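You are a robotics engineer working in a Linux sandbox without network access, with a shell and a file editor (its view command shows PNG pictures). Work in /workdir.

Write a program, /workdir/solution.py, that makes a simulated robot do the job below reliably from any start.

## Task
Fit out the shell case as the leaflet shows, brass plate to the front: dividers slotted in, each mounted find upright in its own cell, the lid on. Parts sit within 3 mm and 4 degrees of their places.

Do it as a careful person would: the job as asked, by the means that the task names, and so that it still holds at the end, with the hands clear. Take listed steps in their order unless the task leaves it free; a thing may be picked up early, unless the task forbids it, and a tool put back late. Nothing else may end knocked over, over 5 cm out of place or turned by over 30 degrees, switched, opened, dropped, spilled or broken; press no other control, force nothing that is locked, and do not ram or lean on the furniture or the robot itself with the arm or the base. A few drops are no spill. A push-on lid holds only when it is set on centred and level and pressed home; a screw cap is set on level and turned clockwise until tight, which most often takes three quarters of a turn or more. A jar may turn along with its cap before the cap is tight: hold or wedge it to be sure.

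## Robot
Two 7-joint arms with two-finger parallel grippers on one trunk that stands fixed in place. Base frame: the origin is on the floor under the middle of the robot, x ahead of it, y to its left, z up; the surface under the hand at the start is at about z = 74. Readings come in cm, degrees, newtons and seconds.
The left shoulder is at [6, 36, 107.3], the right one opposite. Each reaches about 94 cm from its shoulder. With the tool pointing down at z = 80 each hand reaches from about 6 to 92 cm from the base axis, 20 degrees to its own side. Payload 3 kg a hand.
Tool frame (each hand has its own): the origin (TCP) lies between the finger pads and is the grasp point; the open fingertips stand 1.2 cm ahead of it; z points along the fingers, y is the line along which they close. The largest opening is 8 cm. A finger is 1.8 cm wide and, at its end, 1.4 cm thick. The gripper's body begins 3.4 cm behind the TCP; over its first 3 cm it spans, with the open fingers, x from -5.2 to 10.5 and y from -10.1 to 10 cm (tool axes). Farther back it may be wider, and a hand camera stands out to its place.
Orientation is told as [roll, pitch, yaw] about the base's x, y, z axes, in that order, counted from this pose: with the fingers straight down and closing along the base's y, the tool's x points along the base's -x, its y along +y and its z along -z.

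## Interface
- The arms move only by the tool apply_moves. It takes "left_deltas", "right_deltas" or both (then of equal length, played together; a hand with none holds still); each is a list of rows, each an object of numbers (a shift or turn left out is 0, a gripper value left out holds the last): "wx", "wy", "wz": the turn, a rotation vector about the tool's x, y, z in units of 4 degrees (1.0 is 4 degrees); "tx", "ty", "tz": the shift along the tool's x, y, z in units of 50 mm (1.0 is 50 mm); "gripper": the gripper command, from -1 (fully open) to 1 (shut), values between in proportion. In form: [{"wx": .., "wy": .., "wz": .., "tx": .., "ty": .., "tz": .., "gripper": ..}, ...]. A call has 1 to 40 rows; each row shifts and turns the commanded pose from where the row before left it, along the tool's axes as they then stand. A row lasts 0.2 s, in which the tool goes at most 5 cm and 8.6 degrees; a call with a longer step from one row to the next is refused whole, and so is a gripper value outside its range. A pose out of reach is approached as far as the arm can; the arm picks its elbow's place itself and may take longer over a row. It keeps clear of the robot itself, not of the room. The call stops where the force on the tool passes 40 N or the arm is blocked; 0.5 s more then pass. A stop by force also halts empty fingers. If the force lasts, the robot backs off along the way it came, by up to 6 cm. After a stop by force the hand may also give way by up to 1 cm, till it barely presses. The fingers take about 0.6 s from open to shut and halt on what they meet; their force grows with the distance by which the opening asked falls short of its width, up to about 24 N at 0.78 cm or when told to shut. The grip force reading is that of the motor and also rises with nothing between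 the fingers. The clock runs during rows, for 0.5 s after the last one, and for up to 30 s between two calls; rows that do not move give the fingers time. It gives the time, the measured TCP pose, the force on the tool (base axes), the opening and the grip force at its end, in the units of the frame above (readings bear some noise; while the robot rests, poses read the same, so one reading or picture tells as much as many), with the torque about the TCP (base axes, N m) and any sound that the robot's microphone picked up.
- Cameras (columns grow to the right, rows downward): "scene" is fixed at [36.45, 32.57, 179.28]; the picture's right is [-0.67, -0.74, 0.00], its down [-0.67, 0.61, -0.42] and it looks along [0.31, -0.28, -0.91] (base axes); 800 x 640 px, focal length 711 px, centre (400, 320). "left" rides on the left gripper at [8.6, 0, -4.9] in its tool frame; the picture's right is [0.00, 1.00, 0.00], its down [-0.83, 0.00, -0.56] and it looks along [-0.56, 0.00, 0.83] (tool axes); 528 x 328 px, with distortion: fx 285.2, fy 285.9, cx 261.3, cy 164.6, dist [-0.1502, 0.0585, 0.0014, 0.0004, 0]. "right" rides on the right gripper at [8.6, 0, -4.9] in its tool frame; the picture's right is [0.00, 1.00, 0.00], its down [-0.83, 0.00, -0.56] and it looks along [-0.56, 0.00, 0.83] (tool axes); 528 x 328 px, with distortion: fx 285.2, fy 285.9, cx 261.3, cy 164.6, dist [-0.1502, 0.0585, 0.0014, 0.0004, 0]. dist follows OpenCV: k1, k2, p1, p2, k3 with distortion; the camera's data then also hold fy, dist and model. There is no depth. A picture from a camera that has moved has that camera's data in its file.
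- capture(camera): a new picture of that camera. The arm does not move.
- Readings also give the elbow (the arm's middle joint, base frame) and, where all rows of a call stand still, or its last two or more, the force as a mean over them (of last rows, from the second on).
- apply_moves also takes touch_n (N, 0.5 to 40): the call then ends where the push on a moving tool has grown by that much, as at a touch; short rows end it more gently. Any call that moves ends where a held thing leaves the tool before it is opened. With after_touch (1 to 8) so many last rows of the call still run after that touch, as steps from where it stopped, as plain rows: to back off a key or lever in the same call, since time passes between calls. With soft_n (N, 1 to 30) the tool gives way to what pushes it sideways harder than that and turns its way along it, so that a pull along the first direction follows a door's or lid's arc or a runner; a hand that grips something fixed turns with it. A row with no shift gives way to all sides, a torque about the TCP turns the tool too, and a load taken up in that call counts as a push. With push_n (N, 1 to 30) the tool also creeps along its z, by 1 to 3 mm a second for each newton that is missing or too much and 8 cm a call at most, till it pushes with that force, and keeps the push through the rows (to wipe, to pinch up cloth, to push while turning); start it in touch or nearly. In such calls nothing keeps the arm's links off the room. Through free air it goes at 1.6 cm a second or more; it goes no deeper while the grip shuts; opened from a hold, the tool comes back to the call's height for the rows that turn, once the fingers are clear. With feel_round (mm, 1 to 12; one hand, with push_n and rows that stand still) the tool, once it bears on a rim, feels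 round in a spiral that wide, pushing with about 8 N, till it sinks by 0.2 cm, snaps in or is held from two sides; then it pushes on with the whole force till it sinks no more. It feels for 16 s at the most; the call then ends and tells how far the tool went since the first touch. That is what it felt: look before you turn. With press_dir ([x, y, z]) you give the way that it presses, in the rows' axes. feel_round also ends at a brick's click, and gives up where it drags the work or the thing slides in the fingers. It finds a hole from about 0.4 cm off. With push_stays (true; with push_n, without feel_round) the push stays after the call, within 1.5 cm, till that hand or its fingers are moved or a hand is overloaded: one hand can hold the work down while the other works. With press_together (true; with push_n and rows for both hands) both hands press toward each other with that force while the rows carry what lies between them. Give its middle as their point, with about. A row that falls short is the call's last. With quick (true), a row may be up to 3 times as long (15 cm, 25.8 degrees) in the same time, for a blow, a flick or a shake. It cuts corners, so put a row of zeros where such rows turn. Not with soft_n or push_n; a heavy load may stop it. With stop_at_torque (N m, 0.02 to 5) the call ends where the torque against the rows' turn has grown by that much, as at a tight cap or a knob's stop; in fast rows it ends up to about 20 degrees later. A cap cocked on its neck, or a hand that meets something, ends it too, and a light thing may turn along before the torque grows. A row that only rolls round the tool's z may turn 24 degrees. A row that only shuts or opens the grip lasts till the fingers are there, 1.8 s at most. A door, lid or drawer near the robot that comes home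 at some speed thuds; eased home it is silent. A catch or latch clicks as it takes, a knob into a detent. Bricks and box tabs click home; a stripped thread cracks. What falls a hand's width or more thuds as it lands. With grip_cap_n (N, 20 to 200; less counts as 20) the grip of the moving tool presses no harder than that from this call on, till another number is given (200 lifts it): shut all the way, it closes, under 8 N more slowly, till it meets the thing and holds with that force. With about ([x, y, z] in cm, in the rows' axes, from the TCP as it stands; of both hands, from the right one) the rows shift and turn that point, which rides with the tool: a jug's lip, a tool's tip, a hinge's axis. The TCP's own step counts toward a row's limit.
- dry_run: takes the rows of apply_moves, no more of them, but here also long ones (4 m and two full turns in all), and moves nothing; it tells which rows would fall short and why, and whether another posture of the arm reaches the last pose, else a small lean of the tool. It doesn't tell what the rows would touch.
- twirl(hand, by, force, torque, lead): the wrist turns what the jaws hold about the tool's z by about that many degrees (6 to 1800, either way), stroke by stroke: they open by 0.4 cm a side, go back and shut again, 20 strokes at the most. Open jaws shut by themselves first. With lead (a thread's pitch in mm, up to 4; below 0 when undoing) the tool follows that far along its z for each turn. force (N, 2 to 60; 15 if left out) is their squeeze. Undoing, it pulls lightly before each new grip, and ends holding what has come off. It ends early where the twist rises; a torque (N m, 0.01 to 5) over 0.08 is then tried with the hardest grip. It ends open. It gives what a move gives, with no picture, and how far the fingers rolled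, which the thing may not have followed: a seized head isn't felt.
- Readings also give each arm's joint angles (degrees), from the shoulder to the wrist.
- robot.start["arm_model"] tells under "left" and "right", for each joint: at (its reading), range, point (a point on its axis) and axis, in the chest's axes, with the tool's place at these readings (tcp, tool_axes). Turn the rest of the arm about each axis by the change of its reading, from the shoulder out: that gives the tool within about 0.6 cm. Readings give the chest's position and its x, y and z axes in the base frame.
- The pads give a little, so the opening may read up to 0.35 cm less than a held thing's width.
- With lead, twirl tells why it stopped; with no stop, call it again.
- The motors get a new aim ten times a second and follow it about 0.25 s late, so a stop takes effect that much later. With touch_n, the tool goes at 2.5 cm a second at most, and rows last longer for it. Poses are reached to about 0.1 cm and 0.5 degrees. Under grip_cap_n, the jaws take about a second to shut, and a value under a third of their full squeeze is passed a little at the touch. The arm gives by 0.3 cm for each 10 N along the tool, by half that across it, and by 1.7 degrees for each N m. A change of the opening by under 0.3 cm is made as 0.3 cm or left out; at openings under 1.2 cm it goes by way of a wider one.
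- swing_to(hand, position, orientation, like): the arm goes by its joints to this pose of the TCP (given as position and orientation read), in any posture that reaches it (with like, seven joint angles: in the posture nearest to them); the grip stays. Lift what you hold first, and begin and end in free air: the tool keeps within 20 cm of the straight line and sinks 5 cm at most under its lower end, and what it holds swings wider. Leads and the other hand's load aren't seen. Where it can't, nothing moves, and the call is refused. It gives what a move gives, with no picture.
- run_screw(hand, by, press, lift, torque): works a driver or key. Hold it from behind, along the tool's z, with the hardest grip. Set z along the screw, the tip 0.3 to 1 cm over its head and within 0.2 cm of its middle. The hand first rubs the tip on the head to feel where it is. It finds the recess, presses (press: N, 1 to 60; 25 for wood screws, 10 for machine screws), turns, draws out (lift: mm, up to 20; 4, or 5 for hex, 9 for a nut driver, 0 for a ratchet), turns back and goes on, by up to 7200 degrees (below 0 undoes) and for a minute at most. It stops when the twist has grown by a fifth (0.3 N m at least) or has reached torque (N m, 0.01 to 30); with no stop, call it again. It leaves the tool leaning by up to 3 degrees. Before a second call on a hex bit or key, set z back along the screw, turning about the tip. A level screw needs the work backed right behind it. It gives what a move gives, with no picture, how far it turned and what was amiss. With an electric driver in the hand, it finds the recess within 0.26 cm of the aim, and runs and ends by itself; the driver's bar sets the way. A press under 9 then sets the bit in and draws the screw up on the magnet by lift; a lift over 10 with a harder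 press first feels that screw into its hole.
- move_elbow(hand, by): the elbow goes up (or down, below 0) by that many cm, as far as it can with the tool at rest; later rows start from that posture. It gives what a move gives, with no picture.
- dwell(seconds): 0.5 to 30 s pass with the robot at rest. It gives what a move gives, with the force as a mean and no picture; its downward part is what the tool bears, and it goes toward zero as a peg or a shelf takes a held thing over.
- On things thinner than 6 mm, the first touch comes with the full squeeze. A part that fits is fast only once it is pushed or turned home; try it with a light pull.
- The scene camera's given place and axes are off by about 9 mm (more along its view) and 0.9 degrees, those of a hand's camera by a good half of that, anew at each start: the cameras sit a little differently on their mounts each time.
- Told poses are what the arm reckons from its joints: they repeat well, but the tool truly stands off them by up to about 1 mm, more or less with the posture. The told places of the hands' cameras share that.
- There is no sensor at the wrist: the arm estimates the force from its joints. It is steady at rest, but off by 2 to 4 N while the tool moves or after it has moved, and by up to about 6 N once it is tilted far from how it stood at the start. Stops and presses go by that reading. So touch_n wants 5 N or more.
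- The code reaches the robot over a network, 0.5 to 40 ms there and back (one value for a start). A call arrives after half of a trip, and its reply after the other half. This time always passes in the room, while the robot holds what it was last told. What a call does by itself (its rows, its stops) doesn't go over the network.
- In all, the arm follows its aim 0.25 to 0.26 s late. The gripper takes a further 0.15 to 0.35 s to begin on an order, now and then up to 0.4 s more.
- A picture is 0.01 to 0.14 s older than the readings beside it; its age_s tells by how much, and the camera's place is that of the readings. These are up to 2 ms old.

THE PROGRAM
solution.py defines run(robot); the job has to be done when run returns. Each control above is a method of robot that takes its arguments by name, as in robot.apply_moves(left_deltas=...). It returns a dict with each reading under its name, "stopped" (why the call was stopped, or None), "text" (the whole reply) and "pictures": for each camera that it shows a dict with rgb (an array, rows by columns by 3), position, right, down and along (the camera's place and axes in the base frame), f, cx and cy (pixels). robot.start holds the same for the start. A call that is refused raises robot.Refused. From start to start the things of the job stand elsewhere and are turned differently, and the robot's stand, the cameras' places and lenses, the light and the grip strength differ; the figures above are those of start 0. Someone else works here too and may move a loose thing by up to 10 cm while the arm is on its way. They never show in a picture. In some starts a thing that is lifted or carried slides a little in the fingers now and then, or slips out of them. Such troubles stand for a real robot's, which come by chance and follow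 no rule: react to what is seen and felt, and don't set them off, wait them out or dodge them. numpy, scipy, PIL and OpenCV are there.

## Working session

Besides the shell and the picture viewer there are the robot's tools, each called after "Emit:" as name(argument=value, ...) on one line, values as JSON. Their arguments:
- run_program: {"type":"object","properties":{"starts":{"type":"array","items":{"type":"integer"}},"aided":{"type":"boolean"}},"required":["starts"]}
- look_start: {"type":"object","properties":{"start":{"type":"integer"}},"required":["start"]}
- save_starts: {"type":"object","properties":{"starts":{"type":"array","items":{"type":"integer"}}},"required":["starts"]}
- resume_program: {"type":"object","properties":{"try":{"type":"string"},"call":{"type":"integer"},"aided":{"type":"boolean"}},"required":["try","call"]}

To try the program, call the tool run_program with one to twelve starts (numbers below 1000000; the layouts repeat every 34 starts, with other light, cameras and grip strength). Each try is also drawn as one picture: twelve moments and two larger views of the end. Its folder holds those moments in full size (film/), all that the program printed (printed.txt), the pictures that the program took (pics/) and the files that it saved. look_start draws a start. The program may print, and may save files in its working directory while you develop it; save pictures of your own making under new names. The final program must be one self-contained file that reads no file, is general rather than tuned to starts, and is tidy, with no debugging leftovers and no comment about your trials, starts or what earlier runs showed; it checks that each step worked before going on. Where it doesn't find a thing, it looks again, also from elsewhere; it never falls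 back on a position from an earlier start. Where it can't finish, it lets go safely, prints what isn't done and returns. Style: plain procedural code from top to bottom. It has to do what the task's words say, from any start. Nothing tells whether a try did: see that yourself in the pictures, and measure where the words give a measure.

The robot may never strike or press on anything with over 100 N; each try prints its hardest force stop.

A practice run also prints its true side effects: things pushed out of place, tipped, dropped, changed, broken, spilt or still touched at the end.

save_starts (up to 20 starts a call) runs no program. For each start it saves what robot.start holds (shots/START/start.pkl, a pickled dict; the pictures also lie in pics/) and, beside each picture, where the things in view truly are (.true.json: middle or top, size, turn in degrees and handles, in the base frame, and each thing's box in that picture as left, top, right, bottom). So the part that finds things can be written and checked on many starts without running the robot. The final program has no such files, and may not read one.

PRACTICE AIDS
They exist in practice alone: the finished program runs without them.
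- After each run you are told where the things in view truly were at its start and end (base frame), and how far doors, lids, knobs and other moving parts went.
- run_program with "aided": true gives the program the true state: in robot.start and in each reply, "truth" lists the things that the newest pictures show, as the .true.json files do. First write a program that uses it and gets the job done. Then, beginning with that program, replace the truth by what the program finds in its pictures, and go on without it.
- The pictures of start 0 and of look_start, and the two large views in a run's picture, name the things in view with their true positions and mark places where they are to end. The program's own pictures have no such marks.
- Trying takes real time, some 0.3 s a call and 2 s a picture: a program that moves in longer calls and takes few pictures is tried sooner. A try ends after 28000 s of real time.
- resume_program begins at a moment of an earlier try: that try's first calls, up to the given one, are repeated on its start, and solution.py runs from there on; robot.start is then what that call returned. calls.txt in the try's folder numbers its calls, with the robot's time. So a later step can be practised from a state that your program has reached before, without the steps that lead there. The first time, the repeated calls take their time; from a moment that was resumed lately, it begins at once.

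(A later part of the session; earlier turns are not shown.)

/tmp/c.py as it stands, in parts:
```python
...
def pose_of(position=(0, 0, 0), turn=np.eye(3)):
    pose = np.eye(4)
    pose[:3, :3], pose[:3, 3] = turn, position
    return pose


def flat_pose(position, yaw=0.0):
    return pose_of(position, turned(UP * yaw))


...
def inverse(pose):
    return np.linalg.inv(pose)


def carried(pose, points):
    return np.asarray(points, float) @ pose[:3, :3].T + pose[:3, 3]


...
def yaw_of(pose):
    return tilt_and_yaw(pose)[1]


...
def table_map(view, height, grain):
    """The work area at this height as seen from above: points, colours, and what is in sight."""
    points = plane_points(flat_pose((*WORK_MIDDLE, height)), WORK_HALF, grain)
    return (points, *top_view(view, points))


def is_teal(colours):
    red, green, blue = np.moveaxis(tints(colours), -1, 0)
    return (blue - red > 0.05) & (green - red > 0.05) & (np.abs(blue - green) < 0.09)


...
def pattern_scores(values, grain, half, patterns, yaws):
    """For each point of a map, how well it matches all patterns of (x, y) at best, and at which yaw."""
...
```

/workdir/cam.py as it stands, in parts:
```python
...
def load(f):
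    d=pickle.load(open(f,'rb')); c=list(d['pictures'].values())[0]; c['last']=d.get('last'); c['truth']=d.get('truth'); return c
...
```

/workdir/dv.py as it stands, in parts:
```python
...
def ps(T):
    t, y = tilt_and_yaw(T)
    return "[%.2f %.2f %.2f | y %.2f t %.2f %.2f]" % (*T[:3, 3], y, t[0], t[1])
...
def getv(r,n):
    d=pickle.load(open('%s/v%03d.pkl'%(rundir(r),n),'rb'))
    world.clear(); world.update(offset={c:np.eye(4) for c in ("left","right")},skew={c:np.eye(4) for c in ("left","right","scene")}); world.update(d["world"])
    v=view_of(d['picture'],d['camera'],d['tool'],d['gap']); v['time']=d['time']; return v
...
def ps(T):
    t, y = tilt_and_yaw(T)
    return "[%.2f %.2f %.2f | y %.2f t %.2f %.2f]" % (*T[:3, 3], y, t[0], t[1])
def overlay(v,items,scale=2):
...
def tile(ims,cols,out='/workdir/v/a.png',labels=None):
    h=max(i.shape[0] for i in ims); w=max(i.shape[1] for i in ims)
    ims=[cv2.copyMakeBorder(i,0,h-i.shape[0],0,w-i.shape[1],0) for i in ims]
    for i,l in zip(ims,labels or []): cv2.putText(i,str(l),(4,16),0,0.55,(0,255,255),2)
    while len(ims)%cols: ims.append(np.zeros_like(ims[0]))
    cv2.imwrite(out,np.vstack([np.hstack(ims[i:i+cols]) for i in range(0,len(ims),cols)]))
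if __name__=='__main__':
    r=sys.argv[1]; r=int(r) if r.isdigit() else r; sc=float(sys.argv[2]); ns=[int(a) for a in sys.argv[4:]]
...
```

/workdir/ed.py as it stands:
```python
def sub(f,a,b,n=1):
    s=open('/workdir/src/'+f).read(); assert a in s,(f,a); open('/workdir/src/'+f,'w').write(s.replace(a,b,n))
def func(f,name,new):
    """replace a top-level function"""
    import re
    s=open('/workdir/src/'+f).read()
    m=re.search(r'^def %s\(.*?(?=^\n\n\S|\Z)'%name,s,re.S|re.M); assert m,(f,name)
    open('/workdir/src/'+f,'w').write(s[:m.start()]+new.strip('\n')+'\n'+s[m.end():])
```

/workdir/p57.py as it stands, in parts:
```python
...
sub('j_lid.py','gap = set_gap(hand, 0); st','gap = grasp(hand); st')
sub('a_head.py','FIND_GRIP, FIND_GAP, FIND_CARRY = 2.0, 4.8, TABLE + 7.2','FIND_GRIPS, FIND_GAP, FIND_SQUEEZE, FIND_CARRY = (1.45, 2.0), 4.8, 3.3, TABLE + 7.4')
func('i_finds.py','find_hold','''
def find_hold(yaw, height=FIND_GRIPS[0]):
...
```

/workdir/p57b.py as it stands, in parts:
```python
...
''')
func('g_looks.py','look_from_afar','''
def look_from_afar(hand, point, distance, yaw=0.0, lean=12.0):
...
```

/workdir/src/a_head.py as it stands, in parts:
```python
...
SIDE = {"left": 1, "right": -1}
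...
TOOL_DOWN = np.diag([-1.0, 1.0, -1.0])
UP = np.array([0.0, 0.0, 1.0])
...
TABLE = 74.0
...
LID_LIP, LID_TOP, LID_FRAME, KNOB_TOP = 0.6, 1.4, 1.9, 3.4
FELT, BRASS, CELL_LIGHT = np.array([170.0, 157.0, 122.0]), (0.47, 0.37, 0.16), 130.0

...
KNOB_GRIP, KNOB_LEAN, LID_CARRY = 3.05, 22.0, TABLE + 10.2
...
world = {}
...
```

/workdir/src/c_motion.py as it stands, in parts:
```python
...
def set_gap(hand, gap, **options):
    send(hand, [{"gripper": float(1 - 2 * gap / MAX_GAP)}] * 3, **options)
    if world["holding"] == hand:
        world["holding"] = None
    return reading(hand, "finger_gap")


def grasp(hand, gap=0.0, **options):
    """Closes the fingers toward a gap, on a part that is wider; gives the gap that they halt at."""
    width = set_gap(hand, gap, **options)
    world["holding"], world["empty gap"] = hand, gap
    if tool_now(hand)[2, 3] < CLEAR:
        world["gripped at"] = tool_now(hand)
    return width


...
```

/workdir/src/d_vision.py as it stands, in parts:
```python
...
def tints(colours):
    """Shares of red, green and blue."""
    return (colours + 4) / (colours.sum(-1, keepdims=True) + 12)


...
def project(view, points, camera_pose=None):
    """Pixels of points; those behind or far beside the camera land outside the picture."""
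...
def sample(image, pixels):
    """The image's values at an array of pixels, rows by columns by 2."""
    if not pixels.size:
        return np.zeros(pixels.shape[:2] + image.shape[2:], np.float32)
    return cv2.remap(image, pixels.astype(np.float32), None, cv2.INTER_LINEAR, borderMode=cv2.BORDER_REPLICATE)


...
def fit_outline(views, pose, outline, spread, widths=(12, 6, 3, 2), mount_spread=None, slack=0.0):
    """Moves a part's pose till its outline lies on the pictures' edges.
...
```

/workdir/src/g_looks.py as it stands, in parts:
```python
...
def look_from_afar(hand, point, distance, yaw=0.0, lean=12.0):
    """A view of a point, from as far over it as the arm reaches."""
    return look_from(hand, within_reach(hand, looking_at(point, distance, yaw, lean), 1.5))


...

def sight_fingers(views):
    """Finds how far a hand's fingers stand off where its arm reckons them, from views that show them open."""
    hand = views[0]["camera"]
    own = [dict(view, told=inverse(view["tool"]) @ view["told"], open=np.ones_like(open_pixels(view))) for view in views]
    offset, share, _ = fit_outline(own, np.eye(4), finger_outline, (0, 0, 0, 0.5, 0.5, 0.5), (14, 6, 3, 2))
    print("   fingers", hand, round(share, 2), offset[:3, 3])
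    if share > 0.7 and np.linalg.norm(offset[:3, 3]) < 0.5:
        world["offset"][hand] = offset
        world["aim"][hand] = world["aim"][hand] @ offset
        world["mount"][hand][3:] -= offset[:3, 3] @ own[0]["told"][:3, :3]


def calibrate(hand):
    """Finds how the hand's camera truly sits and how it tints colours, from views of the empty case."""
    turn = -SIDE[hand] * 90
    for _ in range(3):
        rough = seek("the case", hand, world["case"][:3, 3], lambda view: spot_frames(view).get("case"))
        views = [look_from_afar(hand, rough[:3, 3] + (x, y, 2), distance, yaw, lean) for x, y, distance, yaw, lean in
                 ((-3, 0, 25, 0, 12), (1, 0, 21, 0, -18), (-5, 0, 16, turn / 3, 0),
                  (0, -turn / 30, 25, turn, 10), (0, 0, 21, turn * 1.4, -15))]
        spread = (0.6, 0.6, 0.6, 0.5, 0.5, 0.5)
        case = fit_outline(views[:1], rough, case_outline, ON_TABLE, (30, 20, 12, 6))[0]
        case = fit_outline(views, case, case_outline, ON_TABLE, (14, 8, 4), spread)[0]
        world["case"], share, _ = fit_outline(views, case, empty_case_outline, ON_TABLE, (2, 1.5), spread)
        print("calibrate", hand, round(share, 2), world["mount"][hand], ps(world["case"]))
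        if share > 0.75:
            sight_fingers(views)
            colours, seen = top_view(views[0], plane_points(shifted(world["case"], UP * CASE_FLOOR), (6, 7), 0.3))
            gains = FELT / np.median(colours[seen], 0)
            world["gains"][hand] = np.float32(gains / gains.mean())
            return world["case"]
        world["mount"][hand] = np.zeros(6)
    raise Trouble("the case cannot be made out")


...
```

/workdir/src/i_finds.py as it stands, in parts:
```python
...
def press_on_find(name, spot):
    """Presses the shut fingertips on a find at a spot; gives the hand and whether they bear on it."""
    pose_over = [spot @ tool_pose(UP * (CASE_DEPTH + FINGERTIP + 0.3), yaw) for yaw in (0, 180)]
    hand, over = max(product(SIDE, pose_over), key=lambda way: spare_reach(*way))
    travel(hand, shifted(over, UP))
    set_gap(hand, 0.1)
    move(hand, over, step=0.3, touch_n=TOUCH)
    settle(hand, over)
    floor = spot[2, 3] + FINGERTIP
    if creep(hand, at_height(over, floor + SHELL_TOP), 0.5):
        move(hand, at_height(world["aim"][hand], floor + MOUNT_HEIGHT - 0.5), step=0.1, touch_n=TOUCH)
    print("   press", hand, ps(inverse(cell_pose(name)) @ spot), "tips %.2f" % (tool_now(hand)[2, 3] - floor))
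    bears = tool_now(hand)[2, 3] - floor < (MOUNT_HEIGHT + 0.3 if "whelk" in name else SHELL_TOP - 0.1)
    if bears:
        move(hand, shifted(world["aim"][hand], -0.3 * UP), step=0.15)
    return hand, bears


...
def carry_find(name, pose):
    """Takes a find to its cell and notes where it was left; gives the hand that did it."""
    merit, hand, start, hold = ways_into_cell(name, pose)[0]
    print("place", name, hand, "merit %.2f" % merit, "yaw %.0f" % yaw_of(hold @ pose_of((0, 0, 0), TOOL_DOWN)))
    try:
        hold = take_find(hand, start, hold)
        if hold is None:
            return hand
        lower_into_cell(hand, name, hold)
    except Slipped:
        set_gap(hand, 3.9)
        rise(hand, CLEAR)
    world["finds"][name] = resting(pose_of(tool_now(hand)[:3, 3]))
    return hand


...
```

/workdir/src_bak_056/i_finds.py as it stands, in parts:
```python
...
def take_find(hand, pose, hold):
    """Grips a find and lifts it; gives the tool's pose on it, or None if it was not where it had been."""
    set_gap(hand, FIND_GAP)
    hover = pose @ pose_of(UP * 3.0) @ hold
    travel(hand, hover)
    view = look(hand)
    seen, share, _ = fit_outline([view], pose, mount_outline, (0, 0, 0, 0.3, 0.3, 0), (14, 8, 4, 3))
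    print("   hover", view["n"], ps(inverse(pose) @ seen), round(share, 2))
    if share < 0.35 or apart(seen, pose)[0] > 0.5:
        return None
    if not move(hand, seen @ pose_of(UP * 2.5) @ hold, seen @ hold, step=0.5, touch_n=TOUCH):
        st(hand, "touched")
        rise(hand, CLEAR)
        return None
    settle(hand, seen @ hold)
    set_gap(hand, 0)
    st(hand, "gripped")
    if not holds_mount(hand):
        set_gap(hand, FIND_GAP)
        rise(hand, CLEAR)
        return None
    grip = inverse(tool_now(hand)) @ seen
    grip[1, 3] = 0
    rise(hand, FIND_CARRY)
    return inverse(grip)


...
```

```bash
cd /workdir; cat > t48.py <<'E'
from dv import *
import os
out=[]
for r in sorted(glob.glob('runs/05[4568]_*')):
    if not os.path.exists(r+'/m_looked.pkl'): continue
    G=pickle.load(open(r+'/m_looked.pkl','rb'))['world']['gains']
    done=set()
    for n in range(1,20):
        v=getv(r,n); h=v['camera']
        if h in done: continue
        done.add(h)
        def sc(v):
            points, colours, seen = table_map(v, TABLE + 2.3, 0.4)
            return pattern_scores(is_teal(colours) & seen, 0.4, 19, frame_pattern, range(-90, 90, 3))[0].max()
        if h=='scene':
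            out.append((r[-3:],h,sc(v))); 
            if out[-1][2]<0.6: print(out[-1])
            continue
        mean=np.median(v['image'].reshape(-1,3),0)
        pts=carried(v['tool'],[(x,s*(4+y),z) for s in(-1,1) for x,y,z in ((0.88,1.3,-0.2),(0.88,1.3,0.2),(0.88,1.3,-0.5),(0.88,1.3,0.5))])
        c=np.median(sample(v['image'],project(v,pts)[None])[0],0)
        s=sc(v)
        print(r[-3:],h,'%.2f'%s,G[h],tints(mean*G[h]),tints(c*G[h]),c.round())
        if len(done)==3: break
E
python3 t48.py
```

```text
100 left 0.68 [1.   1.01 0.99] [0.4  0.34 0.26] [0.4  0.33 0.27] [166. 136. 112.]
100 right 0.67 [1.01 1.   0.98] [0.4  0.34 0.26] [0.35 0.34 0.31] [52. 50. 47.]
103 left 0.58 [0.97 1.   1.03] [0.4  0.35 0.26] [0.39 0.34 0.27] [120. 100.  77.]
103 right 0.60 [0.96 0.98 1.06] [0.4  0.34 0.26] [0.34 0.34 0.32] [93. 89. 80.]
106 left 0.90 [1.01 1.02 0.97] [0.4  0.34 0.26] [0.42 0.34 0.25] [159. 127.  97.]
106 right 0.80 [1.   1.01 0.99] [0.4  0.34 0.26] [0.36 0.34 0.3 ] [197. 182. 163.]
108 left 0.75 [1.01 1.01 0.99] [0.4  0.34 0.26] [0.4  0.35 0.25] [133. 115.  83.]
108 right 0.84 [0.98 1.01 1.01] [0.4  0.34 0.26] [0.43 0.34 0.23] [188. 141.  95.]
110 left 0.82 [0.99 1.01 0.99] [0.4  0.34 0.26] [0.39 0.35 0.26] [105.  90.  67.]
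110 right 0.85 [1.05 1.01 0.94] [0.4  0.34 0.26] [0.38 0.33 0.29] [153. 137. 126.]
111 left 0.86 [1.02 1.01 0.98] [0.4  0.35 0.26] [0.42 0.35 0.22] [157. 131.  84.]
111 right 0.85 [1.06 0.99 0.94] [0.39 0.35 0.26] [0.39 0.34 0.27] [111. 102.  87.]
112 left 0.91 [1.02 1.01 0.96] [0.39 0.34 0.26] [0.44 0.34 0.22] [195. 153.  99.]
112 right 0.85 [1.01 1.01 0.98] [0.4  0.34 0.26] [0.34 0.34 0.32] [219. 213. 209.]
113 left 0.74 [0.97 1.04 1.  ] [0.4  0.34 0.26] [0.44 0.34 0.22] [177. 127.  82.]
113 right 0.82 [1.03 1.01 0.96] [0.4  0.34 0.26] [0.34 0.34 0.32] [212. 218. 219.]
114 left 0.00 [0.91 1.01 1.07] [0.4  0.34 0.25] [0.41 0.34 0.25] [186. 136.  96.]
114 right 0.72 [1.   0.99 1.01] [0.4  0.34 0.26] [0.37 0.33 0.3 ] [197. 173. 157.]
115 left 0.79 [1.04 1.02 0.94] [0.41 0.34 0.24] [0.38 0.34 0.28] [170. 158. 139.]
115 right 0.74 [1.05 1.02 0.93] [0.39 0.35 0.26] [0.34 0.34 0.32] [62. 63. 65.]
116 left 0.81 [1.   1.   0.99] [0.39 0.34 0.26] [0.34 0.34 0.32] [158. 156. 150.]
116 right 0.77 [1.01 1.   0.98] [0.4  0.35 0.26] [0.36 0.34 0.3 ] [107. 103.  94.]
117 left 0.75 [0.99 0.99 1.02] [0.4  0.34 0.26] [0.37 0.33 0.3 ] [185. 161. 143.]
117 right 0.63 [0.97 1.   1.03] [0.4  0.34 0.25] [0.35 0.34 0.32] [172. 162. 148.]
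118 left 0.90 [1.07 0.99 0.94] [0.4  0.35 0.26] [0.38 0.32 0.31] [146. 132. 134.]
118 right 0.82 [1.01 1.01 0.98] [0.4  0.34 0.26] [0.37 0.35 0.28] [92. 88. 70.]
119 left 0.77 [1.   1.02 0.99] [0.4  0.34 0.26] [0.34 0.34 0.33] [243. 240. 238.]
119 right 0.90 [1.07 0.99 0.94] [0.4  0.34 0.26] [0.39 0.33 0.29] [177. 160. 149.]
120 left 0.81 [1.01 0.99 1.01] [0.4  0.35 0.26] [0.44 0.34 0.22] [195. 151.  93.]
120 right 0.90 [1.02 0.99 0.99] [0.4  0.34 0.26] [0.34 0.34 0.32] [188. 190. 177.]
121 left 0.77 [1.03 1.   0.97] [0.4  0.35 0.26] [0.35 0.34 0.32] [177. 179. 172.]
121 right 0.67 [0.98 1.01 1.01] [0.39 0.35 0.26] [0.39 0.34 0.27] [142. 118.  95.]
122 left 0.61 [0.99 1.   1.01] [0.39 0.35 0.26] [0.35 0.34 0.31] [165. 157. 142.]
122 right 0.75 [1.01 1.   0.99] [0.39 0.35 0.26] [0.4  0.34 0.26] [133. 117.  88.]
123 left 0.11 [0.92 1.01 1.07] [0.4  0.34 0.26] [0.35 0.34 0.32] [200. 179. 157.]
123 right 0.70 [0.98 1.01 1.02] [0.4  0.34 0.26] [0.34 0.34 0.33] [135. 131. 126.]
124 left 0.89 [1.04 1.01 0.94] [0.4  0.34 0.26] [0.34 0.34 0.32] [183. 187. 188.]
124 right 0.80 [1.01 0.99 1.  ] [0.39 0.35 0.26] [0.34 0.34 0.32] [199. 203. 191.]
125 left 0.80 [0.98 1.01 1.01] [0.39 0.34 0.26] [0.4  0.34 0.26] [137. 111.  84.]
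125 right 0.72 [0.99 1.02 0.99] [0.39 0.35 0.26] [0.34 0.34 0.32] [215. 208. 203.]
126 left 0.57 [0.95 0.99 1.06] [0.4  0.34 0.26] [0.44 0.34 0.23] [166. 121.  76.]
126 right 0.80 [0.98 0.99 1.03] [0.4  0.34 0.26] [0.37 0.33 0.3 ] [185. 164. 140.]
127 left 0.93 [1.13 0.98 0.89] [0.4  0.34 0.26] [0.35 0.33 0.32] [159. 175. 181.]
127 right 0.83 [1.02 1.   0.99] [0.4  0.34 0.26] [0.34 0.34 0.33] [195. 200. 195.]
```

```bash
cd /workdir; cat > p1.py <<'E'
from ed import *
sub('a_head.py','FELT, BRASS, CELL_LIGHT = np.array([170.0, 157.0, 122.0]), (0.47, 0.37, 0.16), 130.0','WOOD, FELT, BRASS, CELL_LIGHT = (0.397, 0.345, 0.258), (0.379, 0.35, 0.272), (0.47, 0.37, 0.16), 130.0')
sub('g_looks.py','''def sight_fingers(''','''def balance(hand, colours, true_tints):
    """Sets the gains of a hand's camera so that the median of these colours comes out true."""
    gains = world["gains"][hand] * true_tints / np.median(colours.reshape(-1, 3), 0)
    world["gains"][hand] = np.float32(gains / gains.mean())


def sight_fingers(''')
sub('g_looks.py','''    turn = -SIDE[hand] * 90
''','''    turn = -SIDE[hand] * 90
    balance(hand, look_from_afar(hand, world["case"][:3, 3], 34)["image"], WOOD)
''')
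sub('g_looks.py','''            gains = FELT / np.median(colours[seen], 0)
            world["gains"][hand] = np.float32(gains / gains.mean())
''','''            balance(hand, colours[seen], FELT)
''')
E
PYTHONPATH=. python3 p1.py; grep -n -B8 -A8 "EVENT" runs/058_start124/printed.txt | grep -v '^[0-9]*-$' | cut -c1-230 | head -70
```

```text
189-   gripped left t=699 [54.73 -12.90 76.27 | y -130.59 t -0.08 0.07] F [-0.5, -2.1, 0.2] gap 3.64 18.0  
190-   check_case 68 [-0.05 -0.02 0.00 | y -0.11 t 0.00 0.00] 0.84
191-      T mounted green sea glass [70.6, 4.9, 80.9] -1.0 0
192-   in cell True [0.01 0.03 -0.03 | y 0.23 t -0.16 -0.12] [0.4, -1.0, -0.2] 3.64
193-   check_case 69 [-0.02 -0.00 0.00 | y 0.17 t 0.00 0.00] 0.91
194-   CELL green sea glass 69 [-0.29 0.04 0.03 | y -0.22 t 0.00 0.00] score 1.12 share 0.97
195-      T mounted green sea glass [70.5, 5.0, 76.0] 0.0 0
196-   press left [-1.77 0.09 0.00 | y -1.78 t 0.00 0.00] tips 1.79
197:EVENT call 438 t=741 left [69.03 5.06 78.08 | y -1.39 t 0.40 0.09] gap 1.0 stopped in row 1 (left hand): the force on the tool passed its limit at 40 N (the readings are from after the stop); the commanded pose is now the mea 
198-   preload [ 0.06 -0.   -0.01] [-1.0, -1.8, -1.0]
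199-   check_case 70 [0.00 0.00 0.00 | y 0.03 t 0.00 0.00] 0.91
200-   CELL green sea glass 70 [-0.27 0.06 0.03 | y -0.16 t 0.00 0.00] score 1.12 share 1.00
201-      T mounted green sea glass [70.6, 5.0, 76.0] 0.0 0
202-RES green sea glass push lag -0.08 0.0 wanted [ 0.29 -0.04] 0.2 left [ 0.27 -0.05] 0.2
203-   press left [-1.85 0.04 0.00 | y 0.43 t 0.00 0.00] tips 1.65
204-   preload [ 0.01 -0.05  0.  ] [-0.1, -1.6, -0.4]
205-   check_case 71 [-0.01 0.02 0.00 | y -0.01 t 0.00 0.00] 0.9
```

```bash
cd /workdir; cat > p1.py <<'E'
from ed import *
sub('i_finds.py','set_gap(hand, 0.1)','set_gap(hand, 0)')
E
PYTHONPATH=. python3 p1.py; for s in 126 120 121; do sed -n '/MARK checked/,$p' runs/058_start$s/printed.txt | grep -v '^$' | cut -c1-210; done
```

```text
MARK checked call 773 t=1240
lid at [-4.92 26.30 -3.19 | y 72.46 t 0.03 -0.19]
   hover 112 [0.06 -0.06 0.00 | y 0.24 t 0.03 0.04] 0.84 [0.08 0.09 0.06 0.01 0.01 0.01]
      T glazed case lid [64.9, 31.5, 76.5] -107.0 0
   gripped left t=1260 [64.81 31.51 77.87 | y -58.88 t 18.58 11.22] F [0.7, 1.2, -1.1] gap 1.73 38.9  
   held 113 [-0.21 -0.04 0.08 | y -0.63 t 0.68 -1.48] 0.8 [0.34 0.24 0.17 0.03 0.01 0.04]
      T glazed case lid [70.0, 5.3, 82.9] -180.0 1
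   held 114 [-0.04 -0.05 0.03 | y -0.11 t 0.14 -0.28] 0.8 [0.29 0.25 0.16 0.03 0.01 0.04]
      T glazed case lid [70.2, 5.4, 80.9] -179.0 1
   check_case 114 [0.07 0.04 0.00 | y 0.03 t 0.00 0.00] 0.93
   lid down 0 [-0.04 -0.03 0.45 | y -0.03 t -0.13 -0.27] left t=1278 [70.27 5.36 81.38 | y -130.79 t 15.68 -12.90] F [-1.3, -0.1, 2.9] gap 1.73 39.2 stopped in row 2 (left hand): the force on the tool changed  
   lid down 0.1 [0.05 -0.04 0.45 | y -0.13 t -0.05 -0.34] left t=1283 [70.36 5.35 81.38 | y -130.89 t 15.74 -12.99] F [0.1, 0.0, 1.8] gap 1.73 39.0 stopped in row 2 (left hand): the force on the tool changed  
   lid down 0.2 [0.04 -0.07 0.45 | y -0.16 t -0.15 0.00] left t=1288 [70.37 5.32 81.38 | y -130.95 t 15.62 -12.67] F [0.4, 0.4, 0.4] gap 1.73 38.8 stopped in row 2 (left hand): the force on the tool changed  
   held 115 [0.03 -0.22 0.56 | y 0.50 t -0.28 -0.45] 0.69 [0.32 0.23 0.24 0.03 0.02 0.04]
      T glazed case lid [70.3, 5.3, 82.8] -179.0 2
   held 116 [-0.00 0.02 -0.08 | y 0.81 t 1.33 0.02] 0.74 [0.41 0.19 0.16 0.02 0.01 0.04]
      T glazed case lid [70.3, 5.5, 80.3] -179.0 1
   check_case 116 [-0.02 0.01 0.00 | y 0.01 t 0.00 0.00] 0.96
   lid down 0 [0.01 -0.22 0.97 | y -0.02 t -0.36 -0.31] left t=1298 [70.30 5.42 81.41 | y -131.99 t 14.13 -12.85] F [-0.9, -1.8, 2.2] gap 1.73 39.3 stopped in row 2 (left hand): the force on the tool changed  
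   lid down 0.1 [0.02 -0.11 0.95 | y -0.02 t -0.28 -0.38] left t=1304 [70.31 5.53 81.39 | y -131.99 t 14.21 -12.92] F [0.6, -2.2, 0.4] gap 1.73 39.0 stopped in row 2 (left hand): the force on the tool changed  
   lid down 0.2 [0.03 -0.02 0.95 | y 0.05 t -0.16 -0.24] left t=1309 [70.32 5.61 81.39 | y -131.96 t 14.34 -12.77] F [0.3, -1.5, -2.5] gap 1.73 39.1 stopped in row 2 (left hand): the force on the tool changed  
   held 117 [-0.05 -0.03 0.09 | y 0.22 t -0.40 -0.56] 0.71 [0.42 0.24 0.26 0.03 0.02 0.05]
      T glazed case lid [70.2, 5.4, 82.9] -179.0 2
   held 118 [-0.41 0.02 0.03 | y 0.36 t -0.89 -1.27] 0.82 [0.53 0.48 0.19 0.04 0.03 0.11]
      T glazed case lid [70.3, 5.6, 80.3] -179.0 1
   check_case 118 [-0.05 0.15 0.00 | y -0.08 t 0.00 0.00] 0.96
   lid down 0 [-0.02 -0.08 1.20 | y -0.15 t 0.07 0.27] left t=1320 [70.78 5.65 81.50 | y -133.28 t 15.60 -10.72] F [-0.1, -0.1, 0.3] gap 1.77 38.7 stopped in row 1 (left hand): the force on the tool changed  
   lid down 0.1 [0.03 0.00 1.16 | y 0.45 t 0.04 -0.49] left t=1325 [70.80 5.74 81.47 | y -132.57 t 15.71 -11.29] F [-0.8, -0.5, -1.3] gap 1.73 38.9 stopped in row 2 (left hand): the force on the tool changed  
   lid down 0.2 [0.03 -0.14 1.05 | y 0.06 t -0.65 -0.62] left t=1330 [70.79 5.62 81.36 | y -132.88 t 14.96 -11.52] F [0.3, -0.2, 2.4] gap 1.73 38.7 stopped in row 2 (left hand): the force on the tool changed  
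lid at [0.72 0.12 0.39 | y 1.23 t 0.20 -1.80]
   hover 120 [0.10 -0.02 -0.07 | y -0.07 t -0.03 -0.02] 0.75 [0.08 0.08 0.08 0.01 0.02 0.01]
      T glazed case lid [70.7, 5.5, 80.0] -178.0 2
   gripped left t=1354 [70.69 5.52 81.32 | y 49.24 t -16.97 12.48] F [-0.1, 1.6, -1.9] gap 1.73 38.7  
   held 121 [0.10 0.22 0.44 | y 0.06 t 0.46 -0.03] 0.97 [0.23 0.15 0.11 0.02 0.01 0.03]
      T glazed case lid [70.0, 5.4, 82.9] -179.0 1
   held 122 [0.02 -0.03 0.01 | y -0.05 t -0.08 0.00] 0.95 [0.23 0.17 0.11 0.02 0.02 0.04]
      T glazed case lid [69.9, 5.2, 80.6] -179.0 0
   check_case 122 [0.00 -0.06 0.00 | y -0.10 t 0.00 0.00] 0.94
   lid down 0 [0.10 0.07 0.62 | y -0.15 t -0.17 -0.04] left t=1367 [69.90 5.24 81.22 | y 48.20 t -16.95 14.65] F [-0.7, 2.4, -1.9] gap 1.73 38.8 stopped in row 2 (left hand): the force on the tool changed  
   lid down 0.1 [0.10 0.15 0.51 | y -0.02 t 0.25 -0.17] left t=1372 [69.89 5.30 81.11 | y 48.36 t -16.57 14.48] F [-0.9, 3.2, -0.9] gap 1.73 39.0 stopped in row 2 (left hand): the force on the tool changed  
   lid down 0.2 [0.03 -0.01 0.38 | y -0.12 t 0.03 0.03] left t=1378 [69.83 5.15 80.98 | y 48.26 t -16.77 14.70] F [-1.6, 2.3, -2.5] gap 1.73 39.1 stopped in row 2 (left hand): the force on the tool changed  
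   held 123 [0.02 0.01 -0.01 | y 0.25 t 0.30 -0.19] 0.98 [0.23 0.15 0.11 0.02 0.01 0.03]
      T glazed case lid [69.9, 5.2, 82.9] -179.0 0
   held 124 [-0.01 0.03 -0.00 | y 0.05 t -0.17 0.02] 0.97 [0.24 0.17 0.11 0.02 0.02 0.04]
      T glazed case lid [69.8, 5.2, 80.6] -179.0 0
   check_case 124 [-0.11 -0.16 0.00 | y 0.06 t 0.00 0.00] 0.93
   lid down 0 [0.09 0.09 0.61 | y -0.11 t -0.11 -0.14] left t=1390 [69.77 5.06 81.22 | y 48.00 t -16.98 14.77] F [0.5, 0.8, -2.1] gap 1.73 38.9 stopped in row 2 (left hand): the force on the tool changed  
   lid down 0.1 [0.09 0.13 0.56 | y -0.17 t -0.09 -0.28] left t=1395 [69.76 5.10 81.17 | y 47.92 t -16.94 14.66] F [0.0, 1.8, -0.4] gap 1.73 38.1 stopped in row 2 (left hand): the force on the tool changed  
   lid down 0.2 [0.01 0.01 0.38 | y -0.11 t -0.11 -0.14] left t=1400 [69.69 4.98 80.99 | y 48.00 t -16.98 14.77] F [-1.5, -0.3, -3.6] gap 1.73 39.3 stopped in row 2 (left hand): the force on the tool changed  
   held 125 [-0.01 -0.00 0.01 | y 0.28 t 0.40 0.03] 0.97 [0.24 0.16 0.11 0.02 0.02 0.03]
      T glazed case lid [69.7, 5.0, 82.9] -179.0 0
   held 126 [-0.01 0.02 0.01 | y 0.05 t -0.16 -0.00] 0.99 [0.24 0.16 0.11 0.02 0.01 0.03]
      T glazed case lid [69.8, 5.0, 80.6] -179.0 0
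   check_case 126 [-0.14 -0.27 0.00 | y 0.11 t 0.00 0.00] 0.94
   lid down 0 [0.09 0.11 0.61 | y -0.06 t -0.26 -0.12] left t=1412 [69.65 4.81 81.20 | y 47.76 t -17.33 14.84] F [0.7, 2.6, -2.1] gap 1.73 39.8 stopped in row 2 (left hand): the force on the tool changed  
   lid down 0.1 [0.08 0.16 0.56 | y -0.18 t 0.14 -0.12] left t=1417 [69.64 4.84 81.15 | y 47.70 t -16.90 14.86] F [0.4, 2.8, -2.2] gap 1.73 38.8 stopped in row 2 (left hand): the force on the tool changed  
   lid down 0.2 [0.09 0.02 0.39 | y -0.18 t 0.14 -0.12] left t=1422 [69.65 4.70 80.98 | y 47.70 t -16.90 14.86] F [0.0, 2.5, -1.6] gap 1.73 39.1 stopped in row 2 (left hand): the force on the tool changed  
lid at [-0.11 -0.21 0.03 | y 0.18 t 0.16 -0.01]
MARK shut call 907 t=1431
   board 128 [69.11 -23.47 74.00 | y -0.25 t 0.00 0.00] [69.04 -23.45 74.00 | y -0.20 t 0.00 0.00] [1.0, 1.0, 0.78, 0.6]
   shoved right t=1456 [54.79 -23.44 75.58 | y -0.12 t 0.20 -0.30] F [-3.3, -0.9, -0.4] gap 6.94 0.0  
   board 129 [72.67 -23.46 74.00 | y -0.20 t 0.00 0.00] [72.56 -23.50 74.00 | y -0.09 t 0.00 0.00] [1.0, 1.0, 0.62, 0.6]
board slid right [69.04 -23.45 74.00 | y -0.20 t 0.00 0.00] [72.56 -23.50 74.00 | y -0.09 t 0.00 0.00] {'case': np.float64(3.9082860108448187), 'left': 0.0, 'right': np.float64(0.040504292429716315)}
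MARK end call 922 t=1473
MARK checked call 738 t=1182
lid at [-5.83 24.77 -3.19 | y 86.89 t 0.03 -0.24]
   hover 113 [-0.01 -0.00 -0.00 | y 0.00 t 0.03 -0.03] 0.69 [0.07 0.09 0.07 0.01 0.01 0.01]
      T glazed case lid [64.5, 34.8, 76.5] 86.0 0
   gripped left t=1196 [64.59 34.83 77.82 | y 38.00 t -13.48 17.26] F [0.2, 0.9, 0.6] gap 1.74 24.0  
   held 114 [0.20 -0.04 0.32 | y 0.10 t -0.06 0.11] 0.95 [0.25 0.25 0.12 0.03 0.03 0.07]
      T glazed case lid [70.0, 10.1, 82.8] 0.0 0
   held 115 [0.02 -0.02 0.02 | y 0.01 t -0.03 -0.02] 0.95 [0.25 0.25 0.12 0.03 0.03 0.07]
      T glazed case lid [69.8, 10.1, 80.6] -1.0 0
   check_case 115 [0.02 0.06 0.00 | y 0.01 t 0.00 0.00] 0.95
   lid down 0 [0.12 -0.08 0.48 | y -0.18 t -0.03 0.02] left t=1213 [70.00 10.02 81.19 | y -49.02 t 16.67 14.36] F [-0.2, 0.8, -2.6] gap 1.74 23.6 stopped in row 2 (left hand): the force on the tool changed  
   lid down 0.1 [0.01 -0.03 0.30 | y -0.12 t -0.19 -0.25] left t=1218 [69.88 10.08 81.01 | y -48.93 t 16.49 14.11] F [-2.3, 1.8, 6.3] gap 1.74 23.9  
lid at [-0.21 0.14 0.02 | y -0.12 t -0.03 -0.12]
MARK shut call 767 t=1227
   board 117 [68.46 -18.42 74.00 | y -0.03 t 0.00 0.00] [68.60 -18.42 74.00 | y 0.02 t 0.00 0.00] [0.99, 0.75, 0.66, 0.61]
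   shoved right t=1250 [55.11 -18.36 75.61 | y 0.10 t -0.30 -0.10] F [0.9, -1.4, 0.9] gap 6.99 0.0  
   board 118 [72.99 -18.41 74.00 | y 0.02 t 0.00 0.00] [73.07 -18.33 74.00 | y 0.28 t 0.00 0.00] [1.0, 1.0, 0.63, 0.6]
board slid right [68.60 -18.42 74.00 | y 0.02 t 0.00 0.00] [73.07 -18.33 74.00 | y 0.28 t 0.00 0.00] {'case': np.float64(3.7327133012993556), 'left': np.float64(1.3253146897106944), 'right': np.float64(-0.12556
MARK end call 782 t=1265
MARK checked call 766 t=1217
lid at [-5.33 27.45 -3.18 | y 4.96 t -0.01 -0.05]
   hover 115 [0.01 0.05 0.01 | y -0.23 t -0.05 -0.03] 0.86 [0.08 0.08 0.09 0.01 0.01 0.01]
      T glazed case lid [65.5, 32.9, 76.5] 3.0 0
   gripped left t=1237 [65.41 32.91 77.86 | y 51.13 t -16.86 13.35] F [0.4, 1.1, -2.5] gap 1.72 29.3  
   held 116 [0.16 0.16 0.29 | y 0.16 t 0.00 0.45] 0.98 [0.3  0.3  0.16 0.03 0.04 0.08]
      T glazed case lid [70.0, 5.2, 82.9] -2.0 1
   held 117 [-0.02 0.04 -0.02 | y -0.01 t -0.03 0.13] 0.98 [0.3  0.3  0.16 0.03 0.04 0.08]
      T glazed case lid [69.8, 5.1, 80.7] -2.0 0
   check_case 117 [-0.01 -0.07 0.00 | y -0.07 t 0.00 0.00] 0.96
   lid down 0 [0.12 0.10 0.47 | y -0.12 t -0.02 -0.30] left t=1252 [69.91 5.13 81.25 | y 45.92 t -15.84 14.41] F [1.7, 1.8, -3.0] gap 1.72 28.8 stopped in row 2 (left hand): the force on the tool changed  
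   lid down 0.1 [0.09 0.12 0.43 | y -0.09 t -0.04 -0.03] left t=1257 [69.89 5.15 81.21 | y 45.98 t -15.86 14.67] F [-0.5, 3.6, -2.2] gap 1.72 29.0 stopped in row 2 (left hand): the force on the tool changed  
   lid down 0.2 [0.01 -0.01 0.29 | y -0.15 t -0.10 -0.10] left t=1263 [69.80 5.03 81.07 | y 45.90 t -15.91 14.62] F [0.9, 1.3, -4.5] gap 1.72 28.6 stopped in row 2 (left hand): the force on the tool changed  
lid at [-0.19 -0.19 0.02 | y 0.17 t 0.04 -0.01]
MARK shut call 799 t=1270
   board 119 [69.31 -23.41 74.00 | y 0.26 t 0.00 0.00] [69.31 -23.43 74.00 | y 0.28 t 0.00 0.00] [0.99, 0.81, 0.78, 0.6]
   shoved right t=1294 [54.92 -23.50 75.57 | y 0.41 t 0.10 -0.20] F [-4.4, -0.9, -2.1] gap 7.0 0.0  
   board 120 [72.80 -23.42 74.00 | y 0.28 t 0.00 0.00] [72.82 -23.38 74.00 | y 0.42 t 0.00 0.00] [1.0, 1.0, 0.64, 0.61]
board slid right [69.31 -23.43 74.00 | y 0.28 t 0.00 0.00] [72.82 -23.38 74.00 | y 0.42 t 0.00 0.00] {'case': np.float64(3.797181067829513), 'left': 0.0, 'right': np.float64(-0.03986055130506827)}
MARK end call 814 t=1310
```

```bash
cd /workdir; cat > t49.py <<'E'
from dv import *
r='runs/058_start126'
ims=[];lab=[]
for n in (113,114,115,116,122,124):
    v=getv(r,n); T={t['name']:t for t in world['truth']}
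    t=T['glazed case lid']; print(n,t['centre'],t['yaw'],t['tilt'],T['shell case']['centre'],T['shell case']['yaw'],ps(world['case']))
    pose=flat_pose(np.array(t['centre'])-UP*1.4,t['yaw']+90)
    p,s,d=fit_outline([v],pose,lid_outline,(1,1,2,.3,.3,.3),(24,12,6,3,2)); print('   ',ps(p),s,d)
    ims.append(overlay(v,[(p,lid_outline)],1.5)); lab.append(n)
tile(ims,2,labels=lab)
E
python3 t49.py
```

```text
113 [70.0, 5.3, 82.9] 90.0 1 [70.0, 5.2, 76.3] -89.0 [69.92 5.21 74.00 | y 0.57 t 0.00 0.00]
    [69.59 5.22 81.10 | y 179.46 t 1.60 -2.15] 0.4895833333333333 [0.43 0.59 0.39 0.06 0.04 0.1 ]
114 [70.2, 5.4, 80.9] 91.0 1 [70.0, 5.2, 76.3] -89.0 [69.92 5.21 74.00 | y 0.57 t 0.00 0.00]
    [69.38 5.04 79.75 | y -179.06 t -0.74 -6.92] 0.6483516483516484 [0.52 0.2  0.19 0.02 0.04 0.04]
115 [70.3, 5.3, 82.8] 91.0 2 [70.0, 5.2, 76.3] -89.0 [69.99 5.25 74.00 | y 0.60 t 0.00 0.00]
    [70.01 5.27 80.88 | y -179.19 t 1.75 -2.34] 0.5050505050505051 [0.51 0.66 0.35 0.05 0.04 0.12]
116 [70.3, 5.5, 80.3] 91.0 1 [70.0, 5.2, 76.3] -89.0 [69.99 5.25 74.00 | y 0.60 t 0.00 0.00]
    [70.31 5.44 78.55 | y -179.31 t 1.64 -1.79] 0.5384615384615384 [0.38 0.65 0.38 0.1  0.02 0.07]
122 [69.9, 5.2, 80.6] 91.0 0 [70.0, 5.4, 76.3] -89.0 [69.92 5.40 74.00 | y 0.53 t 0.00 0.00]
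    [70.01 5.21 78.97 | y -179.36 t 0.29 1.09] 0.8555555555555555 [0.28 0.17 0.13 0.02 0.02 0.03]
124 [69.8, 5.2, 80.6] 91.0 0 [69.9, 5.2, 76.3] -89.0 [69.92 5.34 74.00 | y 0.43 t 0.00 0.00]
    [69.94 5.17 78.98 | y -179.37 t 0.12 0.88] 0.8555555555555555 [0.3  0.17 0.13 0.02 0.02 0.03]
```

View /workdir/v/a.png

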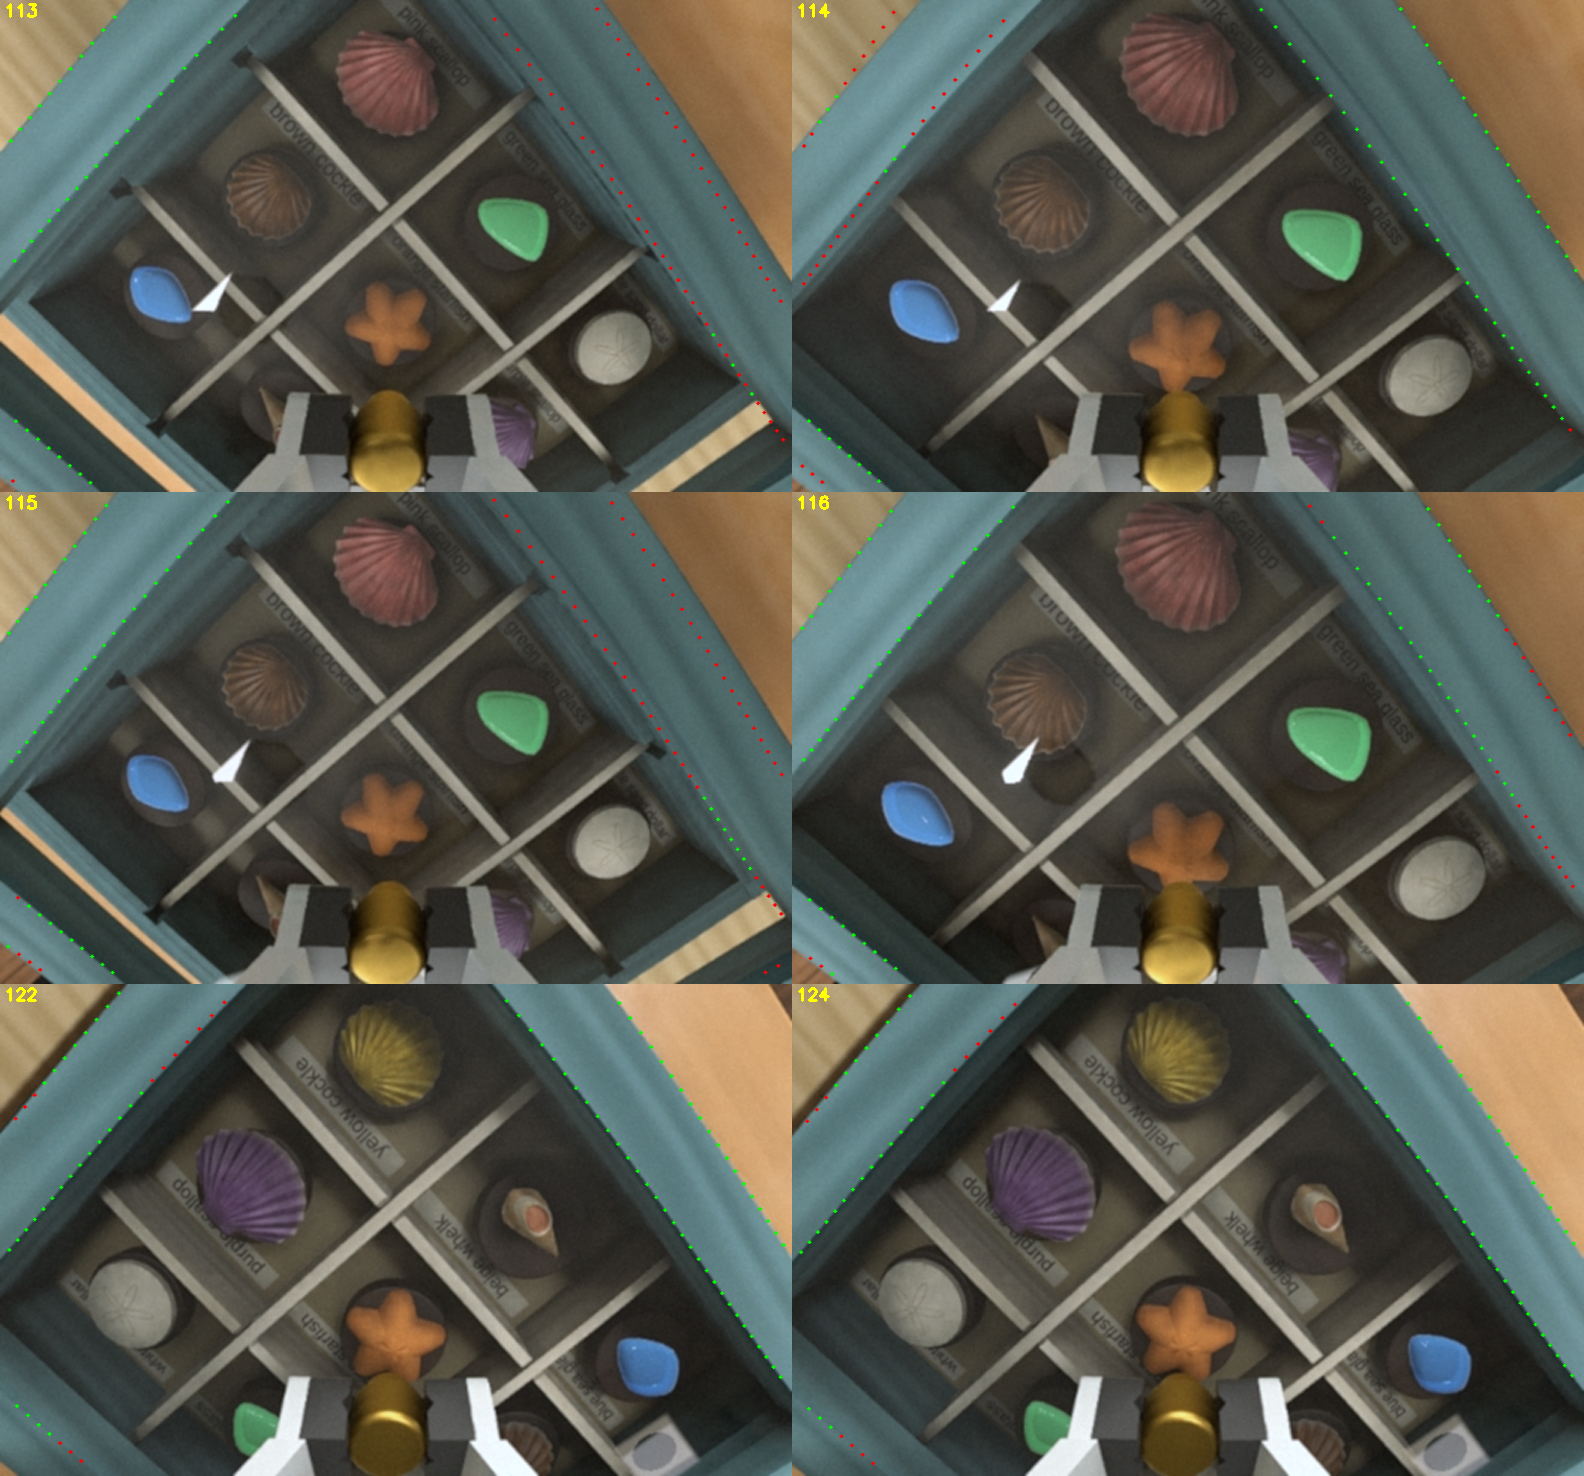

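```bash
cd /workdir; cat > t50.py <<'E'
from dv import *
import re
def held_views():
    for r in sorted(glob.glob('runs/05[4568]_*')):
        L=open(r+'/printed.txt').read()
        if 'MARK checked' not in L: continue
        L=L[L.index('MARK checked'):].splitlines()
        for i,l in enumerate(L):
            if l.startswith('   gripped') and i+1<len(L) and L[i+1].startswith('   held'):
                hv=int(L[i-2].split()[1]); n=int(L[i+1].split()[1])
                v=getv(r,hv); lid=world['lid']
                seen=fit_outline([v],lid,lid_outline,(0.1,0.1,0.5,0.3,0.3,0.05),(12,6,3,2))[0]
                grip=getv(r,n) and world['gripped at']
                yield r,n,inverse(seen)@grip, L[i+1]
if __name__=='__main__':
  rows=[]
  for r,n,hold,l in held_views():
    v=getv(r,n); exp=v['tool']@inverse(hold); t=[t for t in world['truth'] if 'glazed' in t['name']][0]
    c=carried(exp,UP*1.7)-t['centre']
    rows.append(c)
    print(r[5:],n,'yaw %.0f'%yaw_of(v['tool']@pose_of((0,0,0),TOOL_DOWN)),'exp-truth',c,'tilt',t['tilt'],l[10:58], 'knob in tool',carried(inverse(hold),UP*KNOB_GRIP))
  print(np.median(rows,0),np.std(rows,0))
E
python3 t50.py
```

```text
054_start106 144 yaw 47 exp-truth [-0.05 -0.02  0.02] tilt 0 4 [-0.05 0.02 -0.03 | y 0.15 t 0.37 -0.39] 0.98  knob in tool [-0.01  0.04  0.05]
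054_start108 162 yaw 47 exp-truth [ 0.04  0.01 -0.01] tilt 0 2 [0.14 0.09 0.23 | y -0.02 t 0.31 0.37] 1.0 [0. knob in tool [ 0.06 -0.02  0.01]
055_start110 115 yaw 50 exp-truth [0.09 0.01 0.01] tilt 0 5 [0.14 0.05 0.05 | y 0.24 t -0.18 1.08] 0.93 [0 knob in tool [-0.11 -0.1  -0.03]
055_start111 105 yaw 47 exp-truth [ 0.01  0.11 -0.08] tilt 0 5 [-0.07 0.06 -0.02 | y 0.53 t 0.56 -1.36] 0.91  knob in tool [-0.03  0.05  0.04]
055_start112 110 yaw 49 exp-truth [0.07 0.02 0.03] tilt 1 0 [0.01 0.01 0.02 | y 0.15 t -0.64 1.03] 0.97 [0 knob in tool [-0.03 -0.05 -0.01]
055_start114 118 yaw -133 exp-truth [-0.07  0.03  0.02] tilt 0 8 [-0.11 -0.19 0.26 | y 0.12 t 0.20 0.34] 1.0 [0 knob in tool [-0.02 -0.01  0.05]
055_start116 112 yaw 48 exp-truth [0.01 0.   0.01] tilt 0 2 [0.08 0.08 -0.00 | y 0.07 t -0.28 1.06] 0.96 [ knob in tool [-0.11 -0.06  0.06]
055_start117 115 yaw -48 exp-truth [0.05 0.06 0.01] tilt 0 5 [0.12 -0.02 0.07 | y 0.33 t -0.23 0.80] 0.92 [ knob in tool [0.01 0.07 0.05]
055_start119 155 yaw 48 exp-truth [ 0.04  0.09 -0.04] tilt 0 5 [0.10 0.02 0.06 | y -0.04 t 0.06 1.14] 0.99 [0 knob in tool [-0.05 -0.   -0.03]
058_start120 114 yaw -48 exp-truth [-0.   -0.08 -0.02] tilt 0 4 [0.20 -0.04 0.32 | y 0.10 t -0.06 0.11] 0.95 [ knob in tool [ 0.05 -0.   -0.03]
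058_start121 116 yaw 46 exp-truth [ 0.    0.03 -0.04] tilt 1 6 [0.16 0.16 0.29 | y 0.16 t 0.00 0.45] 0.98 [0. knob in tool [-0.01 -0.01 -0.01]
058_start122 118 yaw 47 exp-truth [0.03 0.03 0.01] tilt 1 8 [-0.14 -0.05 0.25 | y 0.34 t -0.09 -0.56] 1.0  knob in tool [0.05 0.04 0.05]
058_start124 134 yaw 49 exp-truth [ 0.02 -0.01  0.01] tilt 1 4 [-0.06 0.03 -0.00 | y 0.17 t -0.81 0.88] 0.94  knob in tool [0.07 0.04 0.04]
058_start126 113 yaw -131 exp-truth [-0.05 -0.06 -0.01] tilt 1 3 [-0.21 -0.04 0.08 | y -0.63 t 0.68 -1.48] 0.8  knob in tool [-0.12 -0.01 -0.02]
058_start126 121 yaw 49 exp-truth [ 0.03 -0.1  -0.02] tilt 1 1 [0.10 0.22 0.44 | y 0.06 t 0.46 -0.03] 0.97 [0 knob in tool [ 0.07 -0.08 -0.02]
058_start127 113 yaw -47 exp-truth [-0.06 -0.08 -0.  ] tilt 0 3 [0.04 -0.06 0.01 | y 0.06 t 0.27 0.36] 0.97 [0 knob in tool [-0.04 -0.11 -0.02]
[0.02 0.01 0.  ] [0.05 0.06 0.03]
```

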